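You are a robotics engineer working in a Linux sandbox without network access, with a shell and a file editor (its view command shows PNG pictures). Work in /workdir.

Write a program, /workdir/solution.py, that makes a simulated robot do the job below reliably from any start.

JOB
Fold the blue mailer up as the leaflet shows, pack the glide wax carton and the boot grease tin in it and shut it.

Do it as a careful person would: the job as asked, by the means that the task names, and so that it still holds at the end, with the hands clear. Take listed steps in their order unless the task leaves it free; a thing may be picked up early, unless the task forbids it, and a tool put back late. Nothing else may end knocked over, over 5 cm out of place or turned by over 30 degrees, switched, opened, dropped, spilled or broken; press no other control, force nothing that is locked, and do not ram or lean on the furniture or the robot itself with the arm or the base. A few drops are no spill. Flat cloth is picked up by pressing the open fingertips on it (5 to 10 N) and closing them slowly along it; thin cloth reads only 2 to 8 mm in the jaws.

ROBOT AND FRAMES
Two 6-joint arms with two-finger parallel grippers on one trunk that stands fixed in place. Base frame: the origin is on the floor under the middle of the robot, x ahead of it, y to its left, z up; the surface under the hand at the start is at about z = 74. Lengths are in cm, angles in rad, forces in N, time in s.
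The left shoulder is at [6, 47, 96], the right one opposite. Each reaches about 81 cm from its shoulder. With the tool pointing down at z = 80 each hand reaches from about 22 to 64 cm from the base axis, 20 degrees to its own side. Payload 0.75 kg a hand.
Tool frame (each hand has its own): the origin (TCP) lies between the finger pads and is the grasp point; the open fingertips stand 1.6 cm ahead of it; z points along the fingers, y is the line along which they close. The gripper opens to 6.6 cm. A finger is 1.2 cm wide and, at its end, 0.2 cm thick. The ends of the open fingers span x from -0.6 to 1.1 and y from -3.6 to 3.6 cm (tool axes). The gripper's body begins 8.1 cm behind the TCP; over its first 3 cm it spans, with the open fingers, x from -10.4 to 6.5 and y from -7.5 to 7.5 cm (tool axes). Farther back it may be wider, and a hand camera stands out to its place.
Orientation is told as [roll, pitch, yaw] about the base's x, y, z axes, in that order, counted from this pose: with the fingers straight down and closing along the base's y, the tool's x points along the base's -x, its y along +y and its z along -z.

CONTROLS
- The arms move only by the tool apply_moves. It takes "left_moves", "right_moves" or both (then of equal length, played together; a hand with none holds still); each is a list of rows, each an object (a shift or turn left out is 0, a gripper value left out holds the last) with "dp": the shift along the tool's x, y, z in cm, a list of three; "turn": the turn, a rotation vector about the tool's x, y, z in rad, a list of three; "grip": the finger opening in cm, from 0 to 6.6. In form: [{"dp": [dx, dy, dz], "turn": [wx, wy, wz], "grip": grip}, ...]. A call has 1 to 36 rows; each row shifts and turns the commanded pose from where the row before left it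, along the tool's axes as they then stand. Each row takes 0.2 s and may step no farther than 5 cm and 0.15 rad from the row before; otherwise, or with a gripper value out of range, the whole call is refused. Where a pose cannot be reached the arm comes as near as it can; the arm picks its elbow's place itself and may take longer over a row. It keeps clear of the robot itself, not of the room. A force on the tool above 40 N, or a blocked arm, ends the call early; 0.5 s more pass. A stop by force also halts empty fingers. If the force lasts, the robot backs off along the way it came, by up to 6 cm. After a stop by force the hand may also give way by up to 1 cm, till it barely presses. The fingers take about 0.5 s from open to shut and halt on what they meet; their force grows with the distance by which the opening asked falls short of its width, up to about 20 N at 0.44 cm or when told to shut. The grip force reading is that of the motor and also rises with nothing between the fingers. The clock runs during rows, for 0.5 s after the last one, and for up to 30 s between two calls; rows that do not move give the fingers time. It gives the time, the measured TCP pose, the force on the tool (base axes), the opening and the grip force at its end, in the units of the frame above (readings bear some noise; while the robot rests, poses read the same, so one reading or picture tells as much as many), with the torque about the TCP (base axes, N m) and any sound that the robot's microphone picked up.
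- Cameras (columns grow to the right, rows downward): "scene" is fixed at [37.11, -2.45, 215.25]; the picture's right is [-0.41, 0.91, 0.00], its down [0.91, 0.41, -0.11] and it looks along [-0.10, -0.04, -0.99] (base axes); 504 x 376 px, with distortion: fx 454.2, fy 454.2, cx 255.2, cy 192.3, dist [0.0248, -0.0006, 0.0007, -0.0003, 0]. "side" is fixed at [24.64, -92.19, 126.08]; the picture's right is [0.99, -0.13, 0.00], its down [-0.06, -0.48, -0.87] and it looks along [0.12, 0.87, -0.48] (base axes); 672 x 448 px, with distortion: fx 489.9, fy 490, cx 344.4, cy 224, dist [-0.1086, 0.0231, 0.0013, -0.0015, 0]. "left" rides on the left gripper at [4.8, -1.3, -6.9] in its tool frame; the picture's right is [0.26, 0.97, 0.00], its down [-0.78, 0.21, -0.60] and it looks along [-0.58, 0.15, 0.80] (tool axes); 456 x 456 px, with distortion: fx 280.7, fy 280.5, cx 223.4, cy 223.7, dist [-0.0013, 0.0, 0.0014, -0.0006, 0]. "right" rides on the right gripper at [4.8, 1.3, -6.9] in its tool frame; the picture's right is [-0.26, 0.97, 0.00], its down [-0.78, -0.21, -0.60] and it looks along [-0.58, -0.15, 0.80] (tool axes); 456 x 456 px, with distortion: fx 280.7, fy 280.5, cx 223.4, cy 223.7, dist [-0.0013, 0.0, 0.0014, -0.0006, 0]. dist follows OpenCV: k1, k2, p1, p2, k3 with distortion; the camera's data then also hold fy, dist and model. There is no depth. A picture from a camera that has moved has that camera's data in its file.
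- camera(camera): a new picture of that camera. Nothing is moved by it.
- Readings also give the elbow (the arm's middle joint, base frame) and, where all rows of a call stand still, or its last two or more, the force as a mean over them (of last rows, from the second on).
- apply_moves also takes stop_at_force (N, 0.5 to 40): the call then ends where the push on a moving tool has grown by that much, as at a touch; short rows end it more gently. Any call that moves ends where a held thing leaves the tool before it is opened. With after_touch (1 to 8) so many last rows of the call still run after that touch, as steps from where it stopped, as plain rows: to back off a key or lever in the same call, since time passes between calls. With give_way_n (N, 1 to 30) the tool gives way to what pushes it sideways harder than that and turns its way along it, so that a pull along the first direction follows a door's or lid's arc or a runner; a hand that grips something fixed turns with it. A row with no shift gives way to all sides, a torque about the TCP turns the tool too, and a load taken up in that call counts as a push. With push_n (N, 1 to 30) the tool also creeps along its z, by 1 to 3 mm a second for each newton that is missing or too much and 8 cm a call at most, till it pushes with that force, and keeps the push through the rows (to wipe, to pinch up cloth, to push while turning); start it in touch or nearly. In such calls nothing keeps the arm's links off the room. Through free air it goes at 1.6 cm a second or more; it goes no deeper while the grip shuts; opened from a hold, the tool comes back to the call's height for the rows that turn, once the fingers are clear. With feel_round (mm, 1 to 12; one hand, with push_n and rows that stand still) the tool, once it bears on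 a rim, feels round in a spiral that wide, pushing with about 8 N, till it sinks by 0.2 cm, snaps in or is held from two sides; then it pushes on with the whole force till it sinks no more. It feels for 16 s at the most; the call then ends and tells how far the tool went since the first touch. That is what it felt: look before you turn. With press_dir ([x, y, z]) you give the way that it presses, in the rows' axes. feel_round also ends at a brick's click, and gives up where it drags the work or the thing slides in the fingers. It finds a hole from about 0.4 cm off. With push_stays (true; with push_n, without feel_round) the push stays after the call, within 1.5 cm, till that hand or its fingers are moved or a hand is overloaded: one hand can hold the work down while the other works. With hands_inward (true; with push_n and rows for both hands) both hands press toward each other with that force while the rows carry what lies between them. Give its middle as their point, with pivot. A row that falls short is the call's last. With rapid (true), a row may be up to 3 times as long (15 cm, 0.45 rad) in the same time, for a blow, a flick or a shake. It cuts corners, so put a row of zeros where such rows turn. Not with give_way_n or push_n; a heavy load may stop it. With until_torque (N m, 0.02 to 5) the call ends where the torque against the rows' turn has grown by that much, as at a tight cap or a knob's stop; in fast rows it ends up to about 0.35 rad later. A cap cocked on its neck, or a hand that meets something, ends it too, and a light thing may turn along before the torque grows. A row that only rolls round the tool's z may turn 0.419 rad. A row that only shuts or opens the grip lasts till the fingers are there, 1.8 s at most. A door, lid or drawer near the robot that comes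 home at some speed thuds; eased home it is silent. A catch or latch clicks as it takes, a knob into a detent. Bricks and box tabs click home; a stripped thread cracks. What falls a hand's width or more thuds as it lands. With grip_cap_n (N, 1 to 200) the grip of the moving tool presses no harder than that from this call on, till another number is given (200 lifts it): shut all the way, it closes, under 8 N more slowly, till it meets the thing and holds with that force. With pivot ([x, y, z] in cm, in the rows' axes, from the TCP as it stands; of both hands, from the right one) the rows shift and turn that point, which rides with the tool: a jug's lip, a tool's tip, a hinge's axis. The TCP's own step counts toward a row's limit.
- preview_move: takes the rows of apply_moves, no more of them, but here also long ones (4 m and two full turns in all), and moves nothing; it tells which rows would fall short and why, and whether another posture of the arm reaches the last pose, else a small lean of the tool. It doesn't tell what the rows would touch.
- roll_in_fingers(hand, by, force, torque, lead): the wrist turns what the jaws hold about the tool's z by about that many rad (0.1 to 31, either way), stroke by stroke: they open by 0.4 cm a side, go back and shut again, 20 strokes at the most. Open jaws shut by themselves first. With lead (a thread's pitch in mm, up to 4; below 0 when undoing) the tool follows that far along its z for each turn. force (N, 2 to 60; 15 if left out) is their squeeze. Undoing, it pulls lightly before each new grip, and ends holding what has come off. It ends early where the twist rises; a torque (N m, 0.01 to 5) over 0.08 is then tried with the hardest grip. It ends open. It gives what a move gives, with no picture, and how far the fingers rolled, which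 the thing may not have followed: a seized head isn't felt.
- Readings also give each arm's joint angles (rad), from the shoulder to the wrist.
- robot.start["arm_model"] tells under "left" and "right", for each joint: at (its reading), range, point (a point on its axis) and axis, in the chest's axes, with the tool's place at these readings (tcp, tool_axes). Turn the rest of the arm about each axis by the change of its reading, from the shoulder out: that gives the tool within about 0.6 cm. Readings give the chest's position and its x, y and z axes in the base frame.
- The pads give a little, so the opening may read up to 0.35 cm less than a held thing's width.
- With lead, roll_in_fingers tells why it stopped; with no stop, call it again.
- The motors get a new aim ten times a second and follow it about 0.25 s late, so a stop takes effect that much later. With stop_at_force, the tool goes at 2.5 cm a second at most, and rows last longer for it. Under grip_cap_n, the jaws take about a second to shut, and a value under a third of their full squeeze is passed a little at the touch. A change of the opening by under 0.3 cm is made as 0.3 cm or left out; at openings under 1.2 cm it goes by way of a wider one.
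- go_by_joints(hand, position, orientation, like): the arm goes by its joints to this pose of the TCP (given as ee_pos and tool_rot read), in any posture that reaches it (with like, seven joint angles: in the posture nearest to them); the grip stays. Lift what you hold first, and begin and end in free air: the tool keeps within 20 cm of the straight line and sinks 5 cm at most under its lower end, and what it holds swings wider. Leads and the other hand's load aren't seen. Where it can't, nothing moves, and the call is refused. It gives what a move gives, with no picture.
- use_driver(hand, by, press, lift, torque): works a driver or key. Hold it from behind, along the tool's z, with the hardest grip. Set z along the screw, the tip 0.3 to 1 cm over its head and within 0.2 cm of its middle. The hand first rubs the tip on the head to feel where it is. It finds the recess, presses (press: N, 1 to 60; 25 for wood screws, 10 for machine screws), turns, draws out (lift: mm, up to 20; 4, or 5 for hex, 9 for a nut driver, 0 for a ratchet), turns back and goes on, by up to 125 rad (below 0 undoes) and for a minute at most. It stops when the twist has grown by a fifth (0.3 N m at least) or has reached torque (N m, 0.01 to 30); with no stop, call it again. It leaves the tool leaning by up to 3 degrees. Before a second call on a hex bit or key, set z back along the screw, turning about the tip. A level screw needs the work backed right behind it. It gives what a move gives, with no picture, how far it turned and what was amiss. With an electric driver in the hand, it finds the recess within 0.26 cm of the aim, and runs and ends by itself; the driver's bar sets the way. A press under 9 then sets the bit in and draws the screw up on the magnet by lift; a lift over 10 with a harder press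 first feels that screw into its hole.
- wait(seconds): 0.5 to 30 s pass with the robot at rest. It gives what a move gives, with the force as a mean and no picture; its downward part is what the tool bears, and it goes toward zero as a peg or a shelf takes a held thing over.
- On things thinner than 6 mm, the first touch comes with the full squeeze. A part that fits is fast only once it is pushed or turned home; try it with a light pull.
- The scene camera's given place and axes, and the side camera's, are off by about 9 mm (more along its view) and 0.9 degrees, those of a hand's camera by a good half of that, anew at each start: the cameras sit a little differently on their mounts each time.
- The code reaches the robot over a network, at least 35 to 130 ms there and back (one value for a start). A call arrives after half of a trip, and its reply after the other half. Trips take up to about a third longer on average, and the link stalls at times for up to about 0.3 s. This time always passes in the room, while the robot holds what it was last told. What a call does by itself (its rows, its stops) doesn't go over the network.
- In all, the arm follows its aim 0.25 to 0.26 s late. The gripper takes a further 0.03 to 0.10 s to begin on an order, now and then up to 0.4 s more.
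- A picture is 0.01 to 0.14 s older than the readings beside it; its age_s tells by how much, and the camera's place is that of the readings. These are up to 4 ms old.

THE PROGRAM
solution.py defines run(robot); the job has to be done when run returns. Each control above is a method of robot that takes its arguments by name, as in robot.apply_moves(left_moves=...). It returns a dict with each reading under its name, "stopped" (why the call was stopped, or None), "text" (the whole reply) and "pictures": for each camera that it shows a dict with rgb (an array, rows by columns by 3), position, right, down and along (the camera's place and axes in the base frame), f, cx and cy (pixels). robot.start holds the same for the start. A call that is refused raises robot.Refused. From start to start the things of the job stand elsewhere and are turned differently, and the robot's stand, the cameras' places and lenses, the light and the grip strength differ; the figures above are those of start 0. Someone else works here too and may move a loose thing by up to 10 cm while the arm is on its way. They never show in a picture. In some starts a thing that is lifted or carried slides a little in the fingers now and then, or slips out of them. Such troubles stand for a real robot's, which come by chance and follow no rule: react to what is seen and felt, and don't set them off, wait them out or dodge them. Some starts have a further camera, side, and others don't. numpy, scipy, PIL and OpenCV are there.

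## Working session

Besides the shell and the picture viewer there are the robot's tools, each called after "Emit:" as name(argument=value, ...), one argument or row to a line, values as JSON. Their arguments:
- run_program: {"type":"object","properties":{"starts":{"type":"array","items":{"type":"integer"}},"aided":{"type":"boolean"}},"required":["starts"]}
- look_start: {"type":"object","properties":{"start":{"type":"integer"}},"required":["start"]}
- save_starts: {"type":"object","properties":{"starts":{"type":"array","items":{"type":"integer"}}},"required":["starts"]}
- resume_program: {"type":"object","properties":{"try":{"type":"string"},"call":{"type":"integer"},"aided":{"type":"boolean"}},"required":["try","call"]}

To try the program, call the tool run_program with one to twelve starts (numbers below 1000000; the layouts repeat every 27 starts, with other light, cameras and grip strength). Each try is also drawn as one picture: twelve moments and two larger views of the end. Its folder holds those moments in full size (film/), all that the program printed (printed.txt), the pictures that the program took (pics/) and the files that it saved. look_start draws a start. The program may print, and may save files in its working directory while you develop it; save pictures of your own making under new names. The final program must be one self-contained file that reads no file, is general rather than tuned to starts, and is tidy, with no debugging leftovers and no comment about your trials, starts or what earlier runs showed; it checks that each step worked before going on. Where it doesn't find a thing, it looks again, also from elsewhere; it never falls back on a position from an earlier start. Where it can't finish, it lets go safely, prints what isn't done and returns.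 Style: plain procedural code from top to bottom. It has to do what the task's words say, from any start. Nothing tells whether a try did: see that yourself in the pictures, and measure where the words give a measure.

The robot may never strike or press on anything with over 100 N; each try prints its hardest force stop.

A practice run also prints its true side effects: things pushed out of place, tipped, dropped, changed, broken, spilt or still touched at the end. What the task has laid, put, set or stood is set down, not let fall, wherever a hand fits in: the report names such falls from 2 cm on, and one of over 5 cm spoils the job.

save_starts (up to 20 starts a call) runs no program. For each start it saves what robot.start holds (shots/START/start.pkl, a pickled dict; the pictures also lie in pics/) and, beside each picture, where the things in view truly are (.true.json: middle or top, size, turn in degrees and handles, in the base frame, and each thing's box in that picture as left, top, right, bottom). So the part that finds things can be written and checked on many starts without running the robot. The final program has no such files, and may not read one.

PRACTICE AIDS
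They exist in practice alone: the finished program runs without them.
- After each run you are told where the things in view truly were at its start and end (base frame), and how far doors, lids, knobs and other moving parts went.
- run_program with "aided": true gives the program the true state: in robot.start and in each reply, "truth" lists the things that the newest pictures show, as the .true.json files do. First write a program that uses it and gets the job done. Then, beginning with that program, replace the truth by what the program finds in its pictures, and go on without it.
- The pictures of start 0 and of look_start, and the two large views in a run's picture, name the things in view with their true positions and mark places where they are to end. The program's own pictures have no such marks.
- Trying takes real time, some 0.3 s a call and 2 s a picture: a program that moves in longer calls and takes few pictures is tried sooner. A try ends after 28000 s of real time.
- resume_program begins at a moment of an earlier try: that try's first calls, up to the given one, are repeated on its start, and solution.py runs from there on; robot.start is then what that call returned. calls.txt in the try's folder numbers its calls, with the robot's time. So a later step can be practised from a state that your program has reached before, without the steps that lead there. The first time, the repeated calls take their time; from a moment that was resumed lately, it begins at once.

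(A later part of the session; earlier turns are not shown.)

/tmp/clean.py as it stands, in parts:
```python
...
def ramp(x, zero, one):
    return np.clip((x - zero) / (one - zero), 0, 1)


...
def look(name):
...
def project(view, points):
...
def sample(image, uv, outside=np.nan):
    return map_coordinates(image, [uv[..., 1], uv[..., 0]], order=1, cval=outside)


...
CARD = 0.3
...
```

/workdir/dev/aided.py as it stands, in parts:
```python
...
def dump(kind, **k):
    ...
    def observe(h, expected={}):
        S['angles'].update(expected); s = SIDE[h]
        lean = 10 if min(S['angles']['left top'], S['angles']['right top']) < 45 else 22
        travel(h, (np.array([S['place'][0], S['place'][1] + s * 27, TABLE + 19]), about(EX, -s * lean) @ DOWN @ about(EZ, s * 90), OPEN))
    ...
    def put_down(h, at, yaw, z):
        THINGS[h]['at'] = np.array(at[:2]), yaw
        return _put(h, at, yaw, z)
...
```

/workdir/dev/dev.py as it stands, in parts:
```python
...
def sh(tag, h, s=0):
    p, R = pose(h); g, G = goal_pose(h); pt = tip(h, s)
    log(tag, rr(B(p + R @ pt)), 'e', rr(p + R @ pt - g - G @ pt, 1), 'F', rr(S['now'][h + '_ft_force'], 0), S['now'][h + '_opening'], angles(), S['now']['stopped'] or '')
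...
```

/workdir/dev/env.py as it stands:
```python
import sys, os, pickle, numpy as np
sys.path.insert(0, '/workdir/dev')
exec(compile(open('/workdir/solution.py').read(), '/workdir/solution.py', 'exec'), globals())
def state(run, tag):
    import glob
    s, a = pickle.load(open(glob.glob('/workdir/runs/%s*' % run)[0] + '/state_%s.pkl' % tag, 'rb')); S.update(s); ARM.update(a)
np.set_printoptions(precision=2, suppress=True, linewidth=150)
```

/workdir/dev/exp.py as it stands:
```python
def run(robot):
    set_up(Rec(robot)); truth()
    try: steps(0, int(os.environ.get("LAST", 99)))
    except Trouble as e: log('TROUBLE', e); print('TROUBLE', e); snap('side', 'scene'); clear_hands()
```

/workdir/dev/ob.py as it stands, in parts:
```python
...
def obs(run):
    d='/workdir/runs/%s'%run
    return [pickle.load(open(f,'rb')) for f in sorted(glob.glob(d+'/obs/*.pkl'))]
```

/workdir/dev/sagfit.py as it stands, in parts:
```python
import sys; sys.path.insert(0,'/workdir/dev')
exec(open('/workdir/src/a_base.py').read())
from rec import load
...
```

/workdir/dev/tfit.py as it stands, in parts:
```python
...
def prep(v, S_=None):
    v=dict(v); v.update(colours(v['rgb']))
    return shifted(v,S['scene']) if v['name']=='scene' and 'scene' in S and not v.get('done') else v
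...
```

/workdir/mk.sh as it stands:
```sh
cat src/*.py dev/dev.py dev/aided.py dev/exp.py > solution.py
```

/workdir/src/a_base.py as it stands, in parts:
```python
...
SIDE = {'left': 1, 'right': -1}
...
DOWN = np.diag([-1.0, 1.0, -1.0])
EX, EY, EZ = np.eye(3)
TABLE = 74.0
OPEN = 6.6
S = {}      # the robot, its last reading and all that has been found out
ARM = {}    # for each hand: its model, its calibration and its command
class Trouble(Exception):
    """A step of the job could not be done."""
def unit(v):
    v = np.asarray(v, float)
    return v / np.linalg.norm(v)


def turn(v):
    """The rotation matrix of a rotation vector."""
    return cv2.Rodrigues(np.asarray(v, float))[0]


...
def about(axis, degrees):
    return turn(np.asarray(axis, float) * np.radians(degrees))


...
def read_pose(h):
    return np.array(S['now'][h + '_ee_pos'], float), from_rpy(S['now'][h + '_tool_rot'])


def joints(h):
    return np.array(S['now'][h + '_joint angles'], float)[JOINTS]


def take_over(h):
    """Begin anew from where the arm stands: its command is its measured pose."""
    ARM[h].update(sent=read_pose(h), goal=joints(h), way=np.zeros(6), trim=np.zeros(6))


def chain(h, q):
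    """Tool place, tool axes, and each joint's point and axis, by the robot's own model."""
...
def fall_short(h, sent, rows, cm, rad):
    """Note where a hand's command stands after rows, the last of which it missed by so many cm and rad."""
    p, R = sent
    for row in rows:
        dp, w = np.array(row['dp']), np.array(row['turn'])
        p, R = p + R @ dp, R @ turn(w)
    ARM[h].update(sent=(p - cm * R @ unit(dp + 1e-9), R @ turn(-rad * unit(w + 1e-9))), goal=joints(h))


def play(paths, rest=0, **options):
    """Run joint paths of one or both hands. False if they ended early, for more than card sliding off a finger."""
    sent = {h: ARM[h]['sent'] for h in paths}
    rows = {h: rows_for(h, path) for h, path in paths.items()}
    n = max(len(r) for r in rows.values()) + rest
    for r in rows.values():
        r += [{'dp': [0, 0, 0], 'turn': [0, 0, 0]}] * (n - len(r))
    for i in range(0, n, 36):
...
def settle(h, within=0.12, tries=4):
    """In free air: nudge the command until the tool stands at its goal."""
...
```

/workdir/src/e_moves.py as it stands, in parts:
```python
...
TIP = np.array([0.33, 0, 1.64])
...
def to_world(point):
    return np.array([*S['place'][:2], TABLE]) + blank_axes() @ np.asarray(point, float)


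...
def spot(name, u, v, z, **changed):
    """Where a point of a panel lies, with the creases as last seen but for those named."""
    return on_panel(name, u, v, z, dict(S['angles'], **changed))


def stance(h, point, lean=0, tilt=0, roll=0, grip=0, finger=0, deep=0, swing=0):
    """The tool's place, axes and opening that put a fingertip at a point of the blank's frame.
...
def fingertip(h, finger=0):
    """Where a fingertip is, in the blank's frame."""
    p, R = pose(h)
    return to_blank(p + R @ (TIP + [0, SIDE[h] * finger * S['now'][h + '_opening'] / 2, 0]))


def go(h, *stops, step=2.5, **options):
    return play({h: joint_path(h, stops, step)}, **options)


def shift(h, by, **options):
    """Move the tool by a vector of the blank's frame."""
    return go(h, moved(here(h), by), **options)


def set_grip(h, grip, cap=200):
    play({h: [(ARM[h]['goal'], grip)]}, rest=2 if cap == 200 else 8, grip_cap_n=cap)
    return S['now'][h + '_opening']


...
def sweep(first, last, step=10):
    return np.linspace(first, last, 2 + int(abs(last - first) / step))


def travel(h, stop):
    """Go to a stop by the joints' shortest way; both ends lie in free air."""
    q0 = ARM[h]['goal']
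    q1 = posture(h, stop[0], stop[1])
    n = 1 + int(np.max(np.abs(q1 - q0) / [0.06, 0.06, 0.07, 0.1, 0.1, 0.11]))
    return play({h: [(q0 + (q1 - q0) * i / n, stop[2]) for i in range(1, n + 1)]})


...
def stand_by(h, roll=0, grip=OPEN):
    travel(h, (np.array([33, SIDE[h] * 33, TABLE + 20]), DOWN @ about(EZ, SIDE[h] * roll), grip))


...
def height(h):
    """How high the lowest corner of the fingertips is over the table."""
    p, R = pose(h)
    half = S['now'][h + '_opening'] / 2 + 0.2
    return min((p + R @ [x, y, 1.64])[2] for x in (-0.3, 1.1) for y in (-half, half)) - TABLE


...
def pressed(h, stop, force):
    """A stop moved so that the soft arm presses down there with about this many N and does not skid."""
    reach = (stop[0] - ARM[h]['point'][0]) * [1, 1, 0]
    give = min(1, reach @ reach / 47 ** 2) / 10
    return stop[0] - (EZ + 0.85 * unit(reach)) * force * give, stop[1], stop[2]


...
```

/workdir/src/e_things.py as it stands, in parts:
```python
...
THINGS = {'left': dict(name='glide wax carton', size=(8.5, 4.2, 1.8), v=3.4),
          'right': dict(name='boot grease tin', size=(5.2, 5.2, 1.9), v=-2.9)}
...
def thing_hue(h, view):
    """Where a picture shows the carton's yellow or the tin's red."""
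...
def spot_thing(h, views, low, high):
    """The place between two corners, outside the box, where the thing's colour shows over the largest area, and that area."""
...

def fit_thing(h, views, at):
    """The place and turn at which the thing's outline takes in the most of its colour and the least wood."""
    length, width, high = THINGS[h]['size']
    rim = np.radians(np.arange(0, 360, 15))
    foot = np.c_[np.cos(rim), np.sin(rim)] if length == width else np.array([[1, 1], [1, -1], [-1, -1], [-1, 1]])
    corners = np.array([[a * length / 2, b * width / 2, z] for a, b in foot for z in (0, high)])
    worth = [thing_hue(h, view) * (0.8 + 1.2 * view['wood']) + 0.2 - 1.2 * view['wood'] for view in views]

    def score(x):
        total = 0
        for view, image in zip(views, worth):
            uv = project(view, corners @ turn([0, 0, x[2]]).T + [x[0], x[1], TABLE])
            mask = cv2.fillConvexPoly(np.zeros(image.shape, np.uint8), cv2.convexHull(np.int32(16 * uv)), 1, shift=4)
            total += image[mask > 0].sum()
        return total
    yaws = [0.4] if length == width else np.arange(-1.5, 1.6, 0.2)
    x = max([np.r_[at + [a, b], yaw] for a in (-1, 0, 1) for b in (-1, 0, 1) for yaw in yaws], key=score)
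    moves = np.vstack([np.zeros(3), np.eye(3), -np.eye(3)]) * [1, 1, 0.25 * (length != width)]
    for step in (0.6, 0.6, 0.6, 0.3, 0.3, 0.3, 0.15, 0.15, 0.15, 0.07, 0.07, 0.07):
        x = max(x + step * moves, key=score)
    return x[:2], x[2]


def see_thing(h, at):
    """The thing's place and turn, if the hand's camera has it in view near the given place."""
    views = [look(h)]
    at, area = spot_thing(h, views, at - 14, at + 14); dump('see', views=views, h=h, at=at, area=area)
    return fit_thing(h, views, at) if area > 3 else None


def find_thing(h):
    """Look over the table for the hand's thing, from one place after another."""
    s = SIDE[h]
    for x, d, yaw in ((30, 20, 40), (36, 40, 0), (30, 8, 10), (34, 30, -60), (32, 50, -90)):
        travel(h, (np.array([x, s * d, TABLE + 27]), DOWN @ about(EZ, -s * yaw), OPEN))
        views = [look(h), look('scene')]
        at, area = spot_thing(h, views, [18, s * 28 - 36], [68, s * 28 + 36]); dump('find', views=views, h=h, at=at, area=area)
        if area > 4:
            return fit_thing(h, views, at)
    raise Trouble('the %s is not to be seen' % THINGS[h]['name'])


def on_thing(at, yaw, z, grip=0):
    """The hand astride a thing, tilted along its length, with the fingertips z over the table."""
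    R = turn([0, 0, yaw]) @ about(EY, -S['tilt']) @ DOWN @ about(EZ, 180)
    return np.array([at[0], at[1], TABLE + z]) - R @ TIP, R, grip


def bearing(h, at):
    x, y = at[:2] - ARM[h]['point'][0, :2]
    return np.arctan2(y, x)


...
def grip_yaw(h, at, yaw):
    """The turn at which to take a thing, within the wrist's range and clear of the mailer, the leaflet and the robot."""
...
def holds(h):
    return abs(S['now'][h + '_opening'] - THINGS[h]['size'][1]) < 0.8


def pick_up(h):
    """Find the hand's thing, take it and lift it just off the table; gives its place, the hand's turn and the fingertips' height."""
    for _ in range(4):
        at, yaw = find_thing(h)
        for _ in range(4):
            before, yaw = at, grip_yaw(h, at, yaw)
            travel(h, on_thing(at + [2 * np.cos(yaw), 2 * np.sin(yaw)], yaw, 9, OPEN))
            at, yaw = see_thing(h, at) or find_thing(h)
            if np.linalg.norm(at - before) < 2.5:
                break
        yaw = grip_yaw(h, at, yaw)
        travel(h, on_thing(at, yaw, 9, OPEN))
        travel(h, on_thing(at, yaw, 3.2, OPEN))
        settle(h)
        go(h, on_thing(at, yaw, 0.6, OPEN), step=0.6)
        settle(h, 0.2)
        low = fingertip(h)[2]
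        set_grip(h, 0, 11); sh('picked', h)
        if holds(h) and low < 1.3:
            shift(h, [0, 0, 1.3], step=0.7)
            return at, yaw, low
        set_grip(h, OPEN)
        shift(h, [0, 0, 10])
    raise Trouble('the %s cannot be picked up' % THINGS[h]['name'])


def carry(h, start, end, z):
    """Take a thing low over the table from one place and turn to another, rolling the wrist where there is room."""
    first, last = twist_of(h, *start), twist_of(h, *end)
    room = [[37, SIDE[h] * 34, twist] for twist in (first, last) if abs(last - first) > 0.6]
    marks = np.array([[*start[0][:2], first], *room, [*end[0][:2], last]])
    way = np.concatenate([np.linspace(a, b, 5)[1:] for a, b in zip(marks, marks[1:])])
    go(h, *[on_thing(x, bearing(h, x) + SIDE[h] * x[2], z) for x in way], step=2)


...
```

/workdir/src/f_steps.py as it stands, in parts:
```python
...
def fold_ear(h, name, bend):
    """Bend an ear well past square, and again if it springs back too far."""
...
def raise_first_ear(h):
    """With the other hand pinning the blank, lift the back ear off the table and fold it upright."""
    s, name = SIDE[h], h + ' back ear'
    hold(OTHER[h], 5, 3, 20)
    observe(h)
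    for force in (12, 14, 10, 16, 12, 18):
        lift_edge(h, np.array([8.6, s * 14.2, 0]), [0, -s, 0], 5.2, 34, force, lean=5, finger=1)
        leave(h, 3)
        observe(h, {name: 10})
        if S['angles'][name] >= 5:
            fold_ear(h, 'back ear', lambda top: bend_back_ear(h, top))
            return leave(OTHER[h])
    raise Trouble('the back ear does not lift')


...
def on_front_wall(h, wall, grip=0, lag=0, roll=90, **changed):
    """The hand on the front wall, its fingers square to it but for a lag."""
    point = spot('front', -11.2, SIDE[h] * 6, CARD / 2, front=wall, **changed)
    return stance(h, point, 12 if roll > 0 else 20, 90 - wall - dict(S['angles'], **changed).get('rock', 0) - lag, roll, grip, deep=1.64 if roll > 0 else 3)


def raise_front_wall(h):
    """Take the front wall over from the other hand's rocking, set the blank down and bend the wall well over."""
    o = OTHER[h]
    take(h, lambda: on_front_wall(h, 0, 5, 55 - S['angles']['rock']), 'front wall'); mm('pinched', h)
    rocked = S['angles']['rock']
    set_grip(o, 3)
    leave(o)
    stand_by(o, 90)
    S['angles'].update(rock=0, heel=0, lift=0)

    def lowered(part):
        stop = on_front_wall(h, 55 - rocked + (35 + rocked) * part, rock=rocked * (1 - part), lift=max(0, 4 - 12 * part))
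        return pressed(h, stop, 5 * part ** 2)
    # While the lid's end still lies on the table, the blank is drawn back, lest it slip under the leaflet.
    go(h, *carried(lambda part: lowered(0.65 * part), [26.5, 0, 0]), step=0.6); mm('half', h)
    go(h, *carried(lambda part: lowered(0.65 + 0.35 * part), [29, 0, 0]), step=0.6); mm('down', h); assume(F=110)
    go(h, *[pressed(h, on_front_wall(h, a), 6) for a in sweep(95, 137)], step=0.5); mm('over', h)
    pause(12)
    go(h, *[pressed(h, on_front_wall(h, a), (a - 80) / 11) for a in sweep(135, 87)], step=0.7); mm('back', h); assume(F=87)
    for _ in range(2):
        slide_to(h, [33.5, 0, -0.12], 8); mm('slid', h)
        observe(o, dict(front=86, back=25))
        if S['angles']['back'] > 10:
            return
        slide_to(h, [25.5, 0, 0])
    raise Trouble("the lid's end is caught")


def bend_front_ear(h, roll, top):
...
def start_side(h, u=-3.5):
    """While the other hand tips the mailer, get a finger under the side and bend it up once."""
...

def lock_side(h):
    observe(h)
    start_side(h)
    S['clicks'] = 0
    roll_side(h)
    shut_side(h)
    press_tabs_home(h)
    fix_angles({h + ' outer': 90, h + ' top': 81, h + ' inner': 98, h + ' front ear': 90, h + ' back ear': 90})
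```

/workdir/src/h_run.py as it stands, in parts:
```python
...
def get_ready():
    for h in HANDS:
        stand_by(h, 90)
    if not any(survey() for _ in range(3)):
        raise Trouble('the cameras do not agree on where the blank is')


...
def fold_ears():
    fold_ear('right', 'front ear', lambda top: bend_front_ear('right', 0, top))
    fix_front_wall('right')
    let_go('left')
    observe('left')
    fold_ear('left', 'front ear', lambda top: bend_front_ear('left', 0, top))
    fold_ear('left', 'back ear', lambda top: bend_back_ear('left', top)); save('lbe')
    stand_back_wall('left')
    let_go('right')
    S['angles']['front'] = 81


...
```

View /workdir/v/a.png

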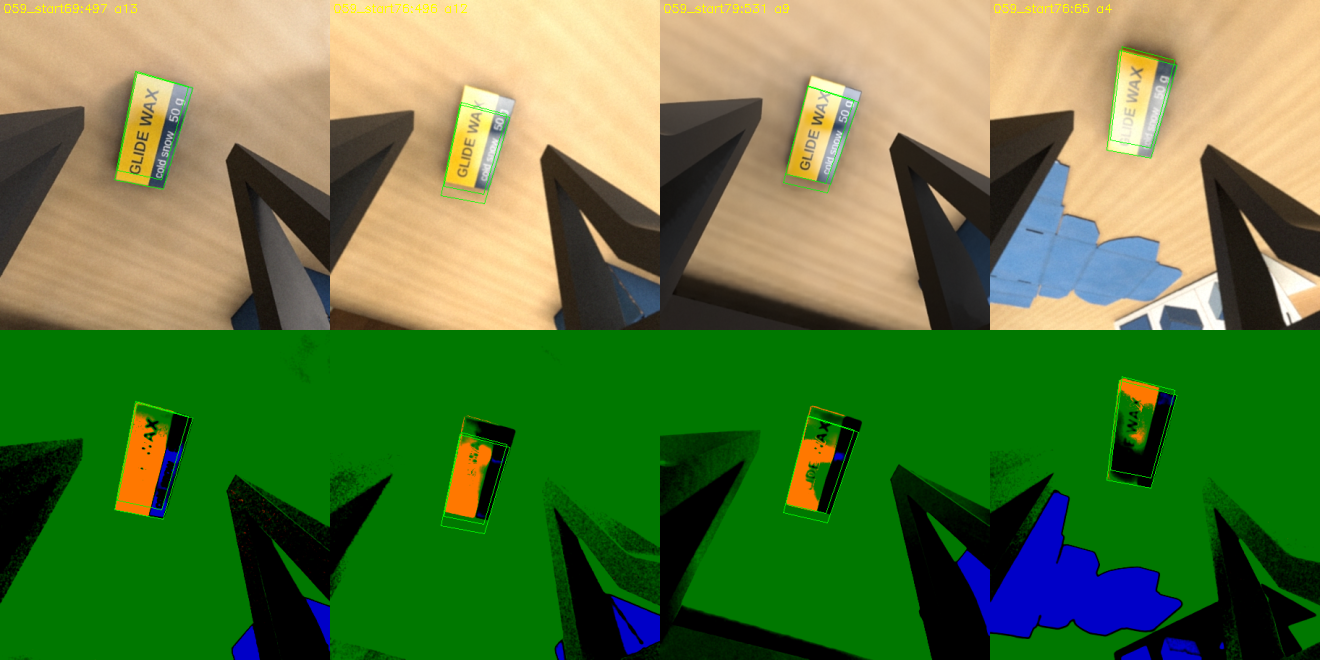

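```bash
cd /workdir && cat dev/tfit.py | head -20; ls -d runs/05[5-9]_* | wc -l; python3 - <<'EOF'
import re
p='/workdir/src/e_things.py'; s=open(p).read()
a=s.index('def fit_thing'); b=s.index('def see_thing')
s=s[:a]+'''def fit_thing(h, views, at):
    """The place and turn at which the thing's outline takes in its colour rather than wood, and runs along sharp edges."""
    length, width, high = THINGS[h]['size']
    rim = np.radians(np.arange(0, 360, 15))
    foot = np.c_[np.cos(rim), np.sin(rim)] if length == width else np.array([[1, 1], [1, -1], [-1, -1], [-1, 1]])
    corners = np.array([[a * length / 2, b * width / 2, z] for a, b in foot for z in (0, high)])
    worth = [thing_hue(h, view) * (0.8 + 1.2 * view['wood']) + 0.2 - 1.2 * view['wood'] for view in views]
    slopes = [np.gradient(cv2.GaussianBlur(views[0][key], (0, 0), 1.2)) for key in ('bright', 'blue')]

    def outline(view, x):
        return cv2.convexHull(np.float32(project(view, corners @ turn([0, 0, x[2]]).T + [x[0], x[1], TABLE])))[:, 0]

    def colour(x):
        masks = [cv2.fillConvexPoly(np.zeros(image.shape, np.uint8), np.int32(16 * outline(view, x)), 1, shift=4)
                 for view, image in zip(views, worth)]
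        return sum(image[mask > 0].sum() for image, mask in zip(worth, masks))

    def sharpness(x):
        start = outline(views[0], x)
        side = np.roll(start, -1, 0) - start
        uv = start + np.arange(0.025, 1, 0.05)[:, None, None] * side
        across = sum(np.abs(sample(down, uv, 0) * side[:, 0] - sample(right, uv, 0) * side[:, 1]) for down, right in slopes)
        return np.minimum(across, 0.05 * np.linalg.norm(side, axis=1)).sum()
    yaws = [0.4] if length == width else np.arange(-1.5, 1.6, 0.2)
    x = max([np.r_[at + [a, b], yaw] for a in (-1, 0, 1) for b in (-1, 0, 1) for yaw in yaws], key=colour)
    moves = np.vstack([np.zeros(3), np.eye(3), -np.eye(3)]) * [1, 1, 0.25 * (length != width)]
    for step in (0.6, 0.6, 0.6, 0.3, 0.3, 0.3, 0.15, 0.15, 0.15):
        x = max(x + step * moves, key=colour)
    # Glare can hide the colour at one end, but not the edge.
    x = max(x + np.outer(np.arange(-2.5, 2.5, 0.1), [np.cos(x[2]), np.sin(x[2]), 0]), key=sharpness)
    for _ in range(5):
        x = max(x + 0.08 * moves, key=sharpness)
    return x[:2], x[2]


'''+s[b:]
open(p,'w').write(s)
EOF
./mk.sh; cat > dev/tsee.py <<'EOF'
__name__='x'; exec(open('/workdir/dev/tfit.py').read())
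import glob
for run in sys.argv[2:]:
    out=[]
    for o in obs(run):
        if o['kind']!=sys.argv[1] or 'scene' not in o['S']: continue
        S.update(o['S']); ARM.update(o['ARM'])
        h=o['h']; s=SIDE[h]; views=[prep(dict(v,done=True)) for v in o['views']]
        t=o['truth']['gwc' if h=='left' else 'bgt']; tp=np.array(t['centre'][:2])+o['S']['gauge'][:2]
        at,area=spot_thing(h,views,*(([18,s*28-36],[68,s*28+36]) if o['kind']=='find' else (np.array(o['at'])-14,np.array(o['at'])+14)))
        p,yaw=fit_thing(h,views,at)
        e=(np.degrees(yaw)-t['yaw']+90)%180-90 if h=='left' else 0
        out.append('%s%d a%.0f %.1f,%.1f,%.0f'%(h[0],o['n'],area,*(p-tp),e))
    print(run[:3],run[9:],'|'.join(out))
EOF
python3 dev/tsee.py see $(ls runs | grep -E '^05[89]_')
```

```text
exec(open('/workdir/dev/env.py').read())
from ob import obs
import time
def prep(v, S_=None):
    v=dict(v); v.update(colours(v['rgb']))
    return shifted(v,S['scene']) if v['name']=='scene' and 'scene' in S and not v.get('done') else v
def true_state(o):
    T=o['truth']; m=T['M']; a=np.radians(m['yaw']+90)
    if 'low' in T and 'row' in T and T['low']['n']==T['row']['n']==m['n']:
        d=np.array(T['low']['pivot'])-T['row']['pivot']; a=0.6*(np.arctan2(d[1],d[0])-np.pi/2)+0.4*a
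    ang={NAMES[k]:t['now'] for k,t in T.items() if k in NAMES and t['n']>=o['n']-1}
    return np.array([m['centre'][0],m['centre'][1],a])+o['S']['gauge'], ang
def overlay(view, place, angles, scale=1.0):
    im=cv2.resize(view['rgb'].astype(np.uint8),None,fx=scale,fy=scale,interpolation=cv2.INTER_CUBIC)
    e=visible_edges(view,*placed(place,angles)); uv=project(view,e['points']); t,n,g,w=match_edges(view,e,2)
    for p,gg,ww,f in zip(uv,g,w,e['free']):
        cv2.circle(im,tuple(np.round(((p+0.5)*scale-0.5)*8).astype(int)),8,(0,255,0) if gg>0.3 else (255,0,0) if ww>0.5 else (255,255,0),-1,cv2.LINE_AA,3)
    return im
INV={v:k for k,v in NAMES.items()}
def test(run, show=(), verbose=True):
35
058 30 l64 a7 0.5,0.1,-1|l469 a10 0.6,-0.3,1|r503 a13 -0.1,-0.4,0
058 32 l65 a12 -0.2,0.2,1|l450 a10 0.1,0.2,0|r482 a13 0.2,-0.1,0
058 33 l65 a13 -0.0,0.3,1|r98 a13 0.0,-0.2,0
058 34 l64 a6 0.1,0.1,1|l451 a9 0.1,0.0,-1|r483 a13 -0.1,-0.3,0|r503 a14 -0.2,-0.3,0
058 36 l64 a7 0.2,0.2,-1|r100 a13 -0.1,0.1,0
058 37 l66 a12 0.1,0.2,0|l485 a10 0.1,0.3,-1|r518 a13 0.0,-0.2,0
058 38 l64 a7 0.3,0.1,16|l486 a12 -0.3,0.5,2|r520 a13 0.6,0.2,0|r538 a13 0.5,0.0,0
058 39 l64 a7 -0.1,0.2,1|l507 a7 -0.3,0.4,0|r538 a13 0.4,0.1,0|r558 a13 0.3,0.1,0
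058 40 l65 a12 -0.0,0.4,0|l476 a9 0.3,0.2,-1|r508 a13 0.1,-0.1,0
058 43 l65 a14 0.2,0.2,0|r100 a14 -0.2,-0.1,0|l593 a10 0.2,0.1,0|r629 a13 -0.1,-0.1,0
058 45 l64 a5 -0.1,0.3,1|r96 a14 -0.1,0.1,0|l565 a13 0.1,0.4,-1|r599 a13 0.1,0.1,0
058 51 l64 a14 0.1,0.3,1|r101 a13 0.1,-0.1,0|l538 a10 0.4,0.1,-1|r569 a13 0.0,-0.3,0
059 56 l65 a6 0.0,-0.0,2|r95 a14 0.0,-0.2,0
059 60 l64 a5 -0.3,0.1,-0|r101 a13 0.1,0.0,0|l495 a6 -0.2,0.1,0|r533 a14 0.2,-0.1,0
059 63 l64 a6 0.2,0.1,0|r97 a13 -0.0,-0.0,0|l513 a7 0.1,0.2,0|r546 a13 -0.1,-0.2,0
059 68 l65 a4 -0.2,0.1,0|l470 a7 -0.1,0.0,-0|r503 a13 0.4,0.1,0
059 69 l64 a9 -0.2,0.4,-0|r97 a14 0.2,0.3,0|l497 a13 -0.4,0.6,0|r528 a13 0.3,0.2,0
059 71 l65 a7 0.8,0.2,6|r96 a14 -0.5,0.0,0|l502 a11 0.7,0.1,0|r533 a13 -0.3,-0.3,0
059 74 l65 a14 0.5,0.1,0|r95 a14 -0.2,-0.1,0|l520 a9 0.4,0.2,-1|r554 a13 -0.1,-0.2,0
059 75 l65 a7 0.1,0.1,0|l484 a6 -0.0,0.2,1|r521 a13 0.3,0.0,0
059 76 l65 a4 -0.4,0.3,1|r98 a14 -0.0,0.0,0|l496 a12 -0.3,0.3,0|r528 a14 0.2,0.0,0
059 77 l64 a9 -0.4,0.2,1|r101 a14 0.2,-0.0,0
059 79 l64 a12 -0.4,0.2,1|l88 a11 -0.4,0.2,2|r117 a14 0.7,-0.0,0|l508 a8 -0.3,0.4,1|l531 a9 -0.3,0.2,2|r565 a13 0.9,0.1,0
059 80 
```

```bash
cd /workdir && python3 dev/vthing.py 330 3 058_start38:64 059_start71:65 059_start71:502
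```

```text
(no output)
```

View /workdir/v/a.png

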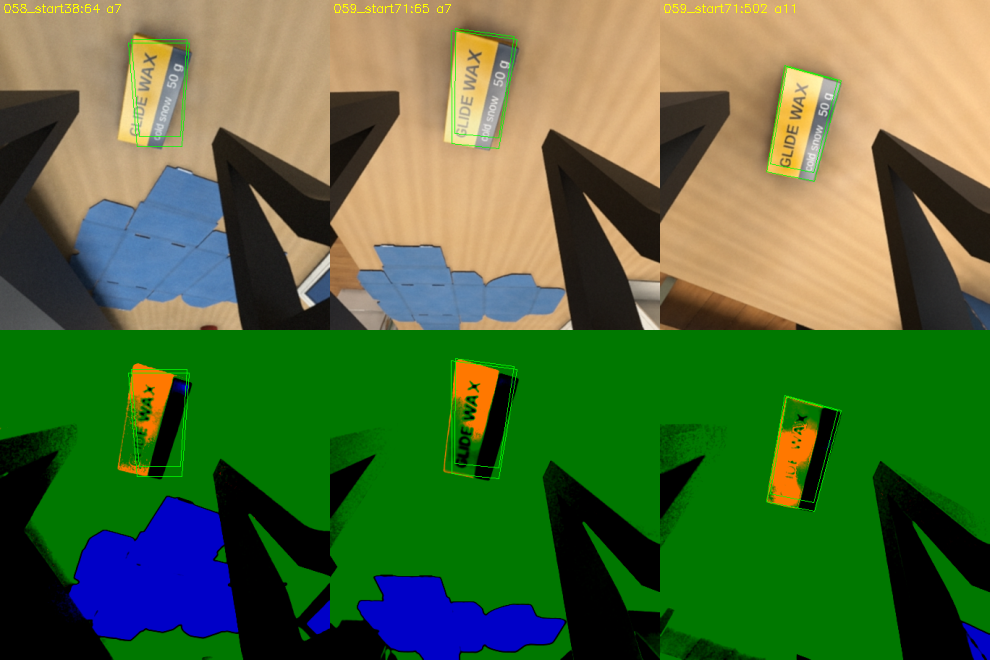

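```bash
cd /workdir && python3 - <<'EOF'
p='/workdir/src/e_things.py'; s=open(p).read()
old=s[s.index("    # Glare can hide"):s.index("    for _ in range(5):\n        x = max(x + 0.08")]
new='''    # Glare can hide the colour, but not the edges.
    turns = [0] if length == width else np.arange(-0.36, 0.4, 0.06)
    nearby = np.array([[a, b, w] for a in np.arange(-2.4, 2.5, 0.2) for b in np.arange(-0.6, 0.7, 0.2) for w in turns])
    x = max(x + nearby @ turn([0, 0, x[2]]).T, key=sharpness)
'''
s=s.replace(old,new)
s=s.replace("if area > 3 else None","if area > 2 else None")
open(p,'w').write(s)
EOF
./mk.sh; time python3 dev/tsee.py see $(ls runs | grep -E '^05[89]_') | grep -oE "^05. [0-9]+|l[0-9]+ a[0-9]+ [^|]+" | tr '\n' ' ' | fold -w 200; echo; python3 dev/tsee.py find $(ls runs | grep -E '^059_') | sed -E 's/[0-9]+ a[0-9]+ / /g'
```

```text
058 30 l64 a7 0.5,0.1,-1 l469 a10 0.6,-0.3,1 058 32 l65 a12 -0.2,0.2,1 l450 a10 0.1,0.2,0 058 33 l65 a13 -0.0,0.3,1 058 34 l64 a6 0.1,0.0,1 l451 a9 0.1,0.0,-1 058 36 l64 a7 0.2,0.2,1 058 37 l66 a12 0.
1,0.2,0 l485 a10 0.1,0.3,-1 058 38 l64 a7 -0.3,0.3,1 l486 a12 -0.3,0.5,2 058 39 l64 a7 -0.2,0.2,1 l507 a7 -0.3,0.4,0 058 40 l65 a12 -0.0,0.4,0 l476 a9 0.2,0.3,0 058 43 l65 a14 0.1,0.1,-1 l593 a10 0.2,
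0.1,0 058 45 l64 a5 -0.1,0.3,1 l565 a13 0.1,0.4,-1 058 51 l64 a14 0.1,0.3,1 l538 a10 0.4,0.1,-1 059 56 l65 a6 -0.0,0.0,0 059 60 l64 a5 -0.3,0.1,-0 l495 a6 -0.3,0.2,0 059 63 l64 a6 0.2,0.1,0 l513 a7 0.
1,0.2,0 059 68 l65 a4 -0.2,0.1,0 l470 a7 -0.2,0.0,1 059 69 l64 a9 -0.2,0.3,-0 l497 a13 -0.4,0.6,0 059 71 l65 a7 0.5,0.2,-1 l502 a11 0.7,0.1,-1 059 74 l65 a14 0.5,0.1,0 l520 a9 0.4,0.2,-1 059 75 l65 a7
 0.1,0.1,0 l484 a6 -0.0,0.2,1 059 76 l65 a4 -0.4,0.3,1 l496 a12 -0.3,0.2,0 059 77 l64 a9 -0.4,0.2,1 059 79 l64 a12 -0.4,0.2,1 l88 a11 -0.4,0.2,2 l508 a8 -0.3,0.4,1 l531 a9 -0.3,0.2,2 059 80 
059 56 l 0.2,-0.2,0|l 0.1,-0.2,-1|l -0.2,-0.3,-1|r 0.3,-0.5,0|r 0.2,-0.5,0|r -0.3,-4.7,0
059 60 l -0.6,1.8,-32|l -0.2,1.7,-28|l -0.7,0.0,-3|r -0.1,0.2,0|r 0.1,0.1,0|r 0.1,0.0,0|l -0.6,-0.2,-2|r 0.2,0.1,0
059 63 l 0.1,0.2,0|l 0.3,0.2,-1|l 0.1,-0.2,-4|r -0.1,0.3,0|r -0.5,0.1,0|r -0.5,0.1,0|l 0.0,-0.2,-5|r -0.4,0.3,0
059 68 l -0.2,-0.2,-5|l -0.2,-0.2,-5|l -0.2,-0.2,-3|r 0.2,0.4,0|l -0.2,-0.1,-6|r 0.3,0.3,0
059 69 l -0.5,0.3,1|l -0.5,0.3,2|l -0.7,0.2,-2|r -0.2,0.4,0|r -0.0,0.5,0|r 0.0,0.5,0|l -0.6,0.3,-2|r -0.0,0.5,0
059 71 l 0.6,-0.1,6|l 0.5,-0.2,5|l 0.4,-0.0,-4|r -0.9,0.1,0|r -0.8,0.1,0|r -0.9,-0.3,0|l 0.4,-0.0,-4|r -0.8,-0.2,0
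059 74 l 0.7,-0.1,1|l 0.5,0.1,-2|l 0.5,-0.1,-6|r -0.2,0.1,0|r -0.3,0.0,0|r -0.3,-0.0,0|l 0.5,0.0,-7|r -0.2,-0.0,0
059 75 l 0.1,-0.1,-1|l 0.0,0.1,-1|l -0.2,-0.1,-4|r -0.2,-0.4,0|l -0.2,-0.1,-6|r 0.0,-0.2,0
059 76 l -0.4,-0.2,2|l -0.4,-0.1,1|l -0.5,0.0,0|r -0.0,0.1,0|r -0.0,0.0,0|r 0.0,0.3,0|l -0.7,0.0,0|r -0.2,0.2,0
059 77 l -0.2,0.1,-4|l -0.4,-0.0,-0|l -0.3,0.3,-2|r 0.4,0.2,0|r 0.2,0.1,0|r 0.1,0.2,0
059 79 l -0.4,0.0,-0|l -0.5,0.0,1|l -0.4,-0.0,5|l -0.4,-0.0,1|l -0.6,0.3,-0|r 0.4,0.3,0|r 0.3,0.2,0|r 0.2,0.4,0|l -0.7,0.4,-3|l -0.5,0.2,-2|r 0.1,0.3,0
059 80 l -0.1,-0.5,-19|l -0.1,-0.8,-15
real	0m18.440s
user	0m16.589s
sys	0m0.351s
```

```bash
cd /workdir && python3 - <<'EOF'
p='/workdir/src/e_things.py'; s=open(p).read()
a=s.index('def fit_thing'); b=s.index('def find_thing')
s=s[:a]+'''def thing_corners(h):
    length, width, high = THINGS[h]['size']
    rim = np.radians(np.arange(0, 360, 15))
    foot = np.c_[np.cos(rim), np.sin(rim)] if length == width else np.array([[1, 1], [1, -1], [-1, -1], [-1, 1]])
    return np.array([[a * length / 2, b * width / 2, z] for a, b in foot for z in (0, high)])


def outline_of(corners, view, place):
    return cv2.convexHull(np.float32(project(view, corners @ turn([0, 0, place[2]]).T + [place[0], place[1], TABLE])))[:, 0]


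def climb(score, place, steps, turns):
    """Improve a place by small shifts and, if it turns, small turns."""
    moves = np.vstack([np.zeros(3), np.eye(3), -np.eye(3)]) * [1, 1, 0.25 * turns]
    for step in steps:
        place = max(place + step * moves, key=score)
    return place


def fit_colour(h, views, at):
    """The place and turn at which the thing's outline takes in the most of its colour and the least wood."""
    corners, turns = thing_corners(h), h == 'left'
    worth = [thing_hue(h, view) * (0.8 + 1.2 * view['wood']) + 0.2 - 1.2 * view['wood'] for view in views]

    def score(place):
        total = 0
        for view, image in zip(views, worth):
            mask = cv2.fillConvexPoly(np.zeros(image.shape, np.uint8), np.int32(16 * outline_of(corners, view, place)), 1, shift=4)
            total += image[mask > 0].sum()
        return total
    tried = [np.r_[at + [a, b], yaw] for a in (-1, 0, 1) for b in (-1, 0, 1) for yaw in (np.arange(-1.5, 1.6, 0.2) if turns else [0])]
    return climb(score, max(tried, key=score), np.repeat([0.6, 0.3, 0.15], 3), turns)


def fit_edges(h, view, place):
    """The place nearby at which the thing's outline runs along the sharpest edges, which glare does not hide as it does colour."""
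    corners, turns = thing_corners(h), h == 'left'
    slopes = [np.gradient(cv2.GaussianBlur(view[key], (0, 0), 1.2)) for key in ('bright', 'blue')]

    def score(place):
        start = outline_of(corners, view, place)
        side = np.roll(start, -1, 0) - start
        uv = start + np.arange(0.025, 1, 0.05)[:, None, None] * side
        across = sum(np.abs(sample(down, uv, 0) * side[:, 0] - sample(right, uv, 0) * side[:, 1]) for down, right in slopes)
        return np.minimum(across, 0.05 * np.linalg.norm(side, axis=1)).sum()
    nearby = np.mgrid[-2.4:2.5:0.2, -0.6:0.7:0.2, -0.36:0.4:0.06].reshape(3, -1).T if turns else np.zeros((1, 3))
    return climb(score, max(place + nearby @ turn([0, 0, place[2]]).T, key=score), [0.08] * 5, turns)


def see_thing(h, at):
    """The thing's place and turn, if the hand's camera has it in view near the given place."""
    views = [look(h)]
    at, area = spot_thing(h, views, at - 14, at + 14); dump('see', views=views, h=h, at=at, area=area)
    if area > 2:
        place = fit_edges(h, views[0], fit_colour(h, views, at))
        return place[:2], place[2]
    return None


'''+s[b:]
s=s.replace('''            return fit_thing(h, views, at)
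''','''            place = fit_colour(h, views, at)
            return place[:2], place[2]
''')
a=s.index('def on_thing'); b=s.index('def bearing')
s=s[:a]+'''def on_thing(at, yaw, z, grip=0, tilt=None):
    """The hand astride a thing, tilted along its length, with the fingertips z over the table."""
    R = turn([0, 0, yaw]) @ about(EY, -(tilt or S['tilt'])) @ DOWN @ about(EZ, 180)
    return np.array([at[0], at[1], TABLE + z]) - R @ TIP, R, grip


'''+s[b:]
a=s.index('def pick_up'); b=s.index('def carry(')
s=s[:a]+'''def too_far(h, at, yaw):
    """By how many cm a thing lies beyond where the hand takes it with ease."""
    p, R, _ = on_thing(at, yaw, 9)
    return np.linalg.norm((p - 19 * R[:, 2] - ARM[h]['point'][0])[:2]) - 55


def draw_near(h, at, by, force):
    """Reach out, put a fingertip on the thing and slide it toward the shoulder; gives where it should then lie."""
    def over(at, z, grip=0):
        return on_thing(at, bearing(h, at) + SIDE[h] * 0.4, z, grip, 35)
    travel(h, over(at, 9, OPEN))
    at = (see_thing(h, at) or find_thing(h))[0]
    to, top = at - by * unit(at - ARM[h]['point'][0, :2]), THINGS[h]['size'][2] + 0.3
    travel(h, over(at, 9))
    go(h, over(at, top + 1))
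    settle(h, 0.2)
    go(h, pressed(h, over(at, top), force), step=0.4); sh('reached', h)
    go(h, pressed(h, over(to, top), force), step=0.7); sh('drawn', h)
    go(h, over(to, top + 1), over(to, 9))
    return to


def hover_over(h):
    """Find the hand's thing and look at it closely; gives its place and the turn at which to take it."""
    at, yaw = find_thing(h)
    for force in np.linspace(5, 12, 8):
        excess = too_far(h, at, grip_yaw(h, at, yaw))
        if excess > 0:
            at = draw_near(h, at, excess + 4, force)
        before, yaw = at, grip_yaw(h, at, yaw)
        travel(h, on_thing(at + [2 * np.cos(yaw), 2 * np.sin(yaw)], yaw, 9, OPEN))
        at, yaw = see_thing(h, at) or find_thing(h)
        if np.linalg.norm(at - before) < 2.5 and too_far(h, at, grip_yaw(h, at, yaw)) < 2.5:
            return at, grip_yaw(h, at, yaw)
    raise Trouble('the hand does not get over the %s' % THINGS[h]['name'])


def pick_up(h):
    """Take the hand's thing and lift it just off the table; gives its place, the hand's turn and the fingertips' height."""
    for _ in range(4):
        at, yaw = hover_over(h)
        travel(h, on_thing(at, yaw, 9, OPEN))
        travel(h, on_thing(at, yaw, 3.2, OPEN))
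        settle(h)
        go(h, on_thing(at, yaw, 0.6, OPEN), step=0.6)
        settle(h, 0.2)
        low = fingertip(h)[2]
        set_grip(h, 0, 11); sh('picked', h)
        if holds(h) and low < 1.3:
            shift(h, [0, 0, 1.3], step=0.7)
            return at, yaw, low
        set_grip(h, OPEN)
        shift(h, [0, 0, 10])
    raise Trouble('the %s cannot be picked up' % THINGS[h]['name'])


'''+s[b:]
open(p,'w').write(s)
EOF
sed -n '/^def put_down/,/^def in_the_way/p;/^def lies_in_box/,$p' src/e_things.py | head -5; grep -h "picked\| down \[" runs/059_start{60,63,68,69,74,75,76}/log.txt | cut -c1-75 | grep -v "^[0-9]\{2,3\} down t" | tail -24
```

```text
def put_down(h, at, yaw, z):
    """Set the held thing down and let it go; False if it had slipped out."""
    go(h, on_thing(at, yaw, z + 1.2), step=1.5)
    if holds(h):
        settle(h, 0.2)
534 picked [8.67,-32.89,0.53] e [0,0.3,-0.1] F [-3,-3,4] 5.07 M[33.4,0],3 B
540 down [0.52,-3.01,0.92] e [-0,-0.1,0.2] F [-1,-1,5] 5.07 M[33.4,0],3 B=8
71 picked [-10.05,46.42,0.51] e [-0,-0,-0.1] F [2,0,5] 4.11 M[31.9,-2.7],-2
75 down [-7.04,47.95,0.49] e [0.3,-0.1,0.1] F [1,0,5] 4.11 M[31.9,-2.7],-23
100 picked [12.97,-22.64,0.38] e [-0.2,-0.1,-0.2] F [1,2,3] 5.07 M[31.9,-2.
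105 down [22.35,-20.75,0.33] e [-0.1,0.2,0] F [-4,-2,7] 5.07 M[31.9,-2.7],-
529 picked [13.83,44.27,0.6] e [0,-0.1,0] F [-2,0,3] 4.11 M[33.8,-0.8],4 B=
536 down [0.63,3.59,0.84] e [0.1,0.2,0.1] F [-6,9,6] 4.11 M[33.8,-0.8],4 B=
561 picked [9.87,-30.54,0.64] e [0.1,0.2,0.1] F [-2,-1,6] 5.07 M[33.6,-0.5]
568 down [0.59,-3.01,1.05] e [0,-0.1,0.2] F [-2,-2,7] 5.07 M[33.6,-0.5],3 B
72 picked [8.88,30.94,0.4] e [0,0.1,-0.2] F [2,-3,5] 4.12 M[27.2,-6.3],6  
77 down [21.15,34.81,0.44] e [0.1,-0.1,0.1] F [-5,2,8] 4.12 M[27.2,-6.3],6 
493 picked [12.85,30.47,0.6] e [0.1,0.1,0] F [-2,1,6] 4.12 M[33.4,-0.6],3 B
503 down [0.7,3.45,0.95] e [0.1,0.1,0.2] F [-7,10,8] 4.12 M[33.4,-0.6],3 B=
531 picked [10.13,-52.18,0.54] e [-0.1,0.1,-0] F [-2,-0,2] 5.06 M[33.2,-0.2
538 down [0.53,-2.94,0.76] e [-0,-0,0.1] F [-2,-2,6] 5.06 M[33.2,-0.2],2 B=
71 picked [9.31,31.99,0.43] e [0.1,0,-0.2] F [1,-0,2] 4.1 M[34.1,-3.1],13  
78 down [16.86,31.03,0.4] e [-0.2,0,0.1] F [-2,2,4] 4.1 M[34.1,-3.1],13  
102 picked [-11.95,-27.03,0.51] e [0.1,-0,-0.1] F [0,0,3] 5.06 M[34.1,-3.1]
107 down [2.9,-31.5,0.37] e [0.1,-0.1,0] F [-3,-1,7] 5.06 M[34.1,-3.1],13  
502 picked [11.09,30.34,0.54] e [0.1,-0.1,-0] F [-4,1,4] 4.13 M[33.4,-0.7],
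510 down [0.64,3.53,1] e [0.1,0.1,0.3] F [-4,8,8] 4.1 M[34.2,-1.3],-1 B=90 
535 picked [10.1,-32.93,0.41] e [-0.2,-0.2,-0.2] F [1,1,4] 5.06 M[33.9,-0.4
543 down [0.67,-2.81,0.94] e [0.1,0.1,0.3] F [-3,-6,3] 5.06 M[33.9,-0.4],-1
```

```bash
cd /workdir && python3 - <<'EOF'
p='/workdir/src/e_things.py'; s=open(p).read()
a=s.index('def put_down'); b=s.index('def in_the_way')
s=s[:a]+'''def put_down(h, at, yaw, z):
    """Set the held thing down, unless it has slipped out, and let it go."""
    go(h, on_thing(at, yaw, z + 1.2), step=1.5)
    if holds(h):
        settle(h, 0.2)
        go(h, on_thing(at, yaw, z - 0.2), step=0.4); sh('down', h)
    set_grip(h, min(OPEN, THINGS[h]['size'][1] + 1.2))
    shift(h, [0, 0, 3], step=0.8)


'''+s[b:]
a=s.index('def lies_in_box')
s=s[:a]+'''def by_box(u, v, z, grip=0):
    return on_thing(to_world([u, v, 0]), S['place'][2], z, grip)


def lies_in_box(h):
    """Whether the hand's camera, held over the box, sees something other than card in the hand's half of it."""
    observe(h)
    travel(h, by_box(-1.4, SIDE[h] * 20, 12, OPEN))
    go(h, by_box(-1.4, THINGS[h]['v'], 10.5, OPEN))
    view = look(h)
    go(h, by_box(-1.4, SIDE[h] * 20, 12, OPEN))
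    floor = np.array([to_world([u, SIDE[h] * d, 2.2]) for u in np.arange(-4.5, 5.2, 0.5) for d in np.arange(0.5, 7.6, 0.5)])
    area = sample((1 - view['card']) * ramp(view['bright'], 3.7, 4.0), project(view, floor), 0).sum() / 4; dump('inbox', views=[view], h=h, at=[0, 0], area=area)
    return area > 10


def pack(h):
    """Carry the hand's thing low to the box, lift it over the side, clear of the lid's wing, and set it down inside."""
    s, v = SIDE[h], THINGS[h]['v']
    S['tilt'] = 16
    for _ in range(4):
        *start, low = pick_up(h)
        carry(h, start, (to_world([0.3, s * 26, 0]), S['place'][2]), low + 1.5)
        go(h, by_box(0.3, s * 15, low + 1.4))
        if holds(h):
            way = [(0, s * 15, 5), (-1.2, s * 15, 8.2), (-1.2, v, 8.2), (0.2, v, 7.6), (0.2, v, 3)]
            go(h, *[by_box(u, d, low + z) for u, d, z in way], step=2)
            put_down(h, to_world([0.6, v, 0]), S['place'][2], low + CARD)
            shift(h, [-2, 0, 6.5])
            shift(h, [0, s * 17, 1.5])
            if lies_in_box(h):
                return
        else:
            set_grip(h, OPEN)
            shift(h, [0, s * 5, 10])
            observe(h)
    raise Trouble('the %s is not packed' % THINGS[h]['name'])
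'''
open(p,'w').write(s)

p='/workdir/src/h_run.py'; s=open(p).read()
s=s.replace('''        pack(h)
        observe(h)
''','''        pack(h)
        stand_by(h, 90)
''')
s=s.replace("S['angles']['front'] = 81","S['angles']['front'] = 85")
open(p,'w').write(s)

p='/workdir/src/a_base.py'; s=open(p).read()
s=s.replace("way=np.zeros(6), trim=np.zeros(6))","way=np.zeros(6), trim=np.zeros(6), adrift=False)")
s=s.replace('''    ARM[h].update(sent=(p - cm * R @ unit(dp + 1e-9), R @ turn(-rad * unit(w + 1e-9))), goal=joints(h))
''','''    ARM[h].update(sent=(p - cm * R @ unit(dp + 1e-9), R @ turn(-rad * unit(w + 1e-9))), goal=joints(h))
    ARM[h]['adrift'] |= cm + rad > 0


def find_command(h):
    """In free air, after rows that fell short: tell from where the tool stands where its command has got to."""
    a = ARM[h]
    (p0, R0), (p1, R1), (p, R) = chain(h, a['goal'] + a['trim'])[:2], read_pose(h), a['sent']
    a.update(sent=(p + p1 - p0, R1 @ R0.T @ R), adrift=False)
''')
s=s.replace('''"""Note where a hand's command stands after rows, the last''','''"""Note about where a hand's command stands after rows, the last''')
open(p,'w').write(s)

p='/workdir/src/e_moves.py'; s=open(p).read()
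s=s.replace('''    return play({h: [(q0 + (q1 - q0) * i / n, stop[2]) for i in range(1, n + 1)]})
''','''    if play({h: [(q0 + (q1 - q0) * i / n, stop[2]) for i in range(1, n + 1)]}) and ARM[h]['adrift']:
        find_command(h)
''')
open(p,'w').write(s)

p='/workdir/src/f_steps.py'; s=open(p).read()
s=s.replace("sweep(95, 137)","sweep(95, 144)").replace("sweep(135, 87)","sweep(140, 87)")
s=s.replace('''    point = spot('front', -11.2, SIDE[h] * 6, CARD / 2, front=wall, **changed)
    return stance(h, point, 12 if roll > 0 else 20,''','''    point = spot('front', -11.2, SIDE[h] * (6 if roll > 0 else 5.3), CARD / 2, front=wall, **changed)
    return stance(h, point, 12 if roll > 0 else 22,''')
s=s.replace('''def lock_side(h):
    observe(h)
    start_side(h)
''','''def lock_side(h):
    ear = h + ' front ear'
    observe(h, {ear: S['angles'][ear]})
    if S['angles'][ear] < 65:
        fold_ear(h, 'front ear', lambda top: bend_front_ear(h, 0, top))
    start_side(h)
''')
open(p,'w').write(s)
EOF
grep -n "travel(" src/*.py | grep -v "^src/[a-z_]*.py:[0-9]*: *travel\|def travel"; grep -n "bend_front_ear" src/*.py; cat dev/aided.py | grep -n "_put\|see_thing"
```

```text
src/f_steps.py:191:def bend_front_ear(h, roll, top):
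src/f_steps.py:355:        fold_ear(h, 'front ear', lambda top: bend_front_ear(h, 0, top))
src/h_run.py:27:    fold_ear('right', 'front ear', lambda top: bend_front_ear('right', 0, top))
src/h_run.py:31:    fold_ear('left', 'front ear', lambda top: bend_front_ear('left', 0, top))
31:    def see_thing(h, at): return find_thing(h)
32:    _put = put_down
35:        return _put(h, at, yaw, z)
```

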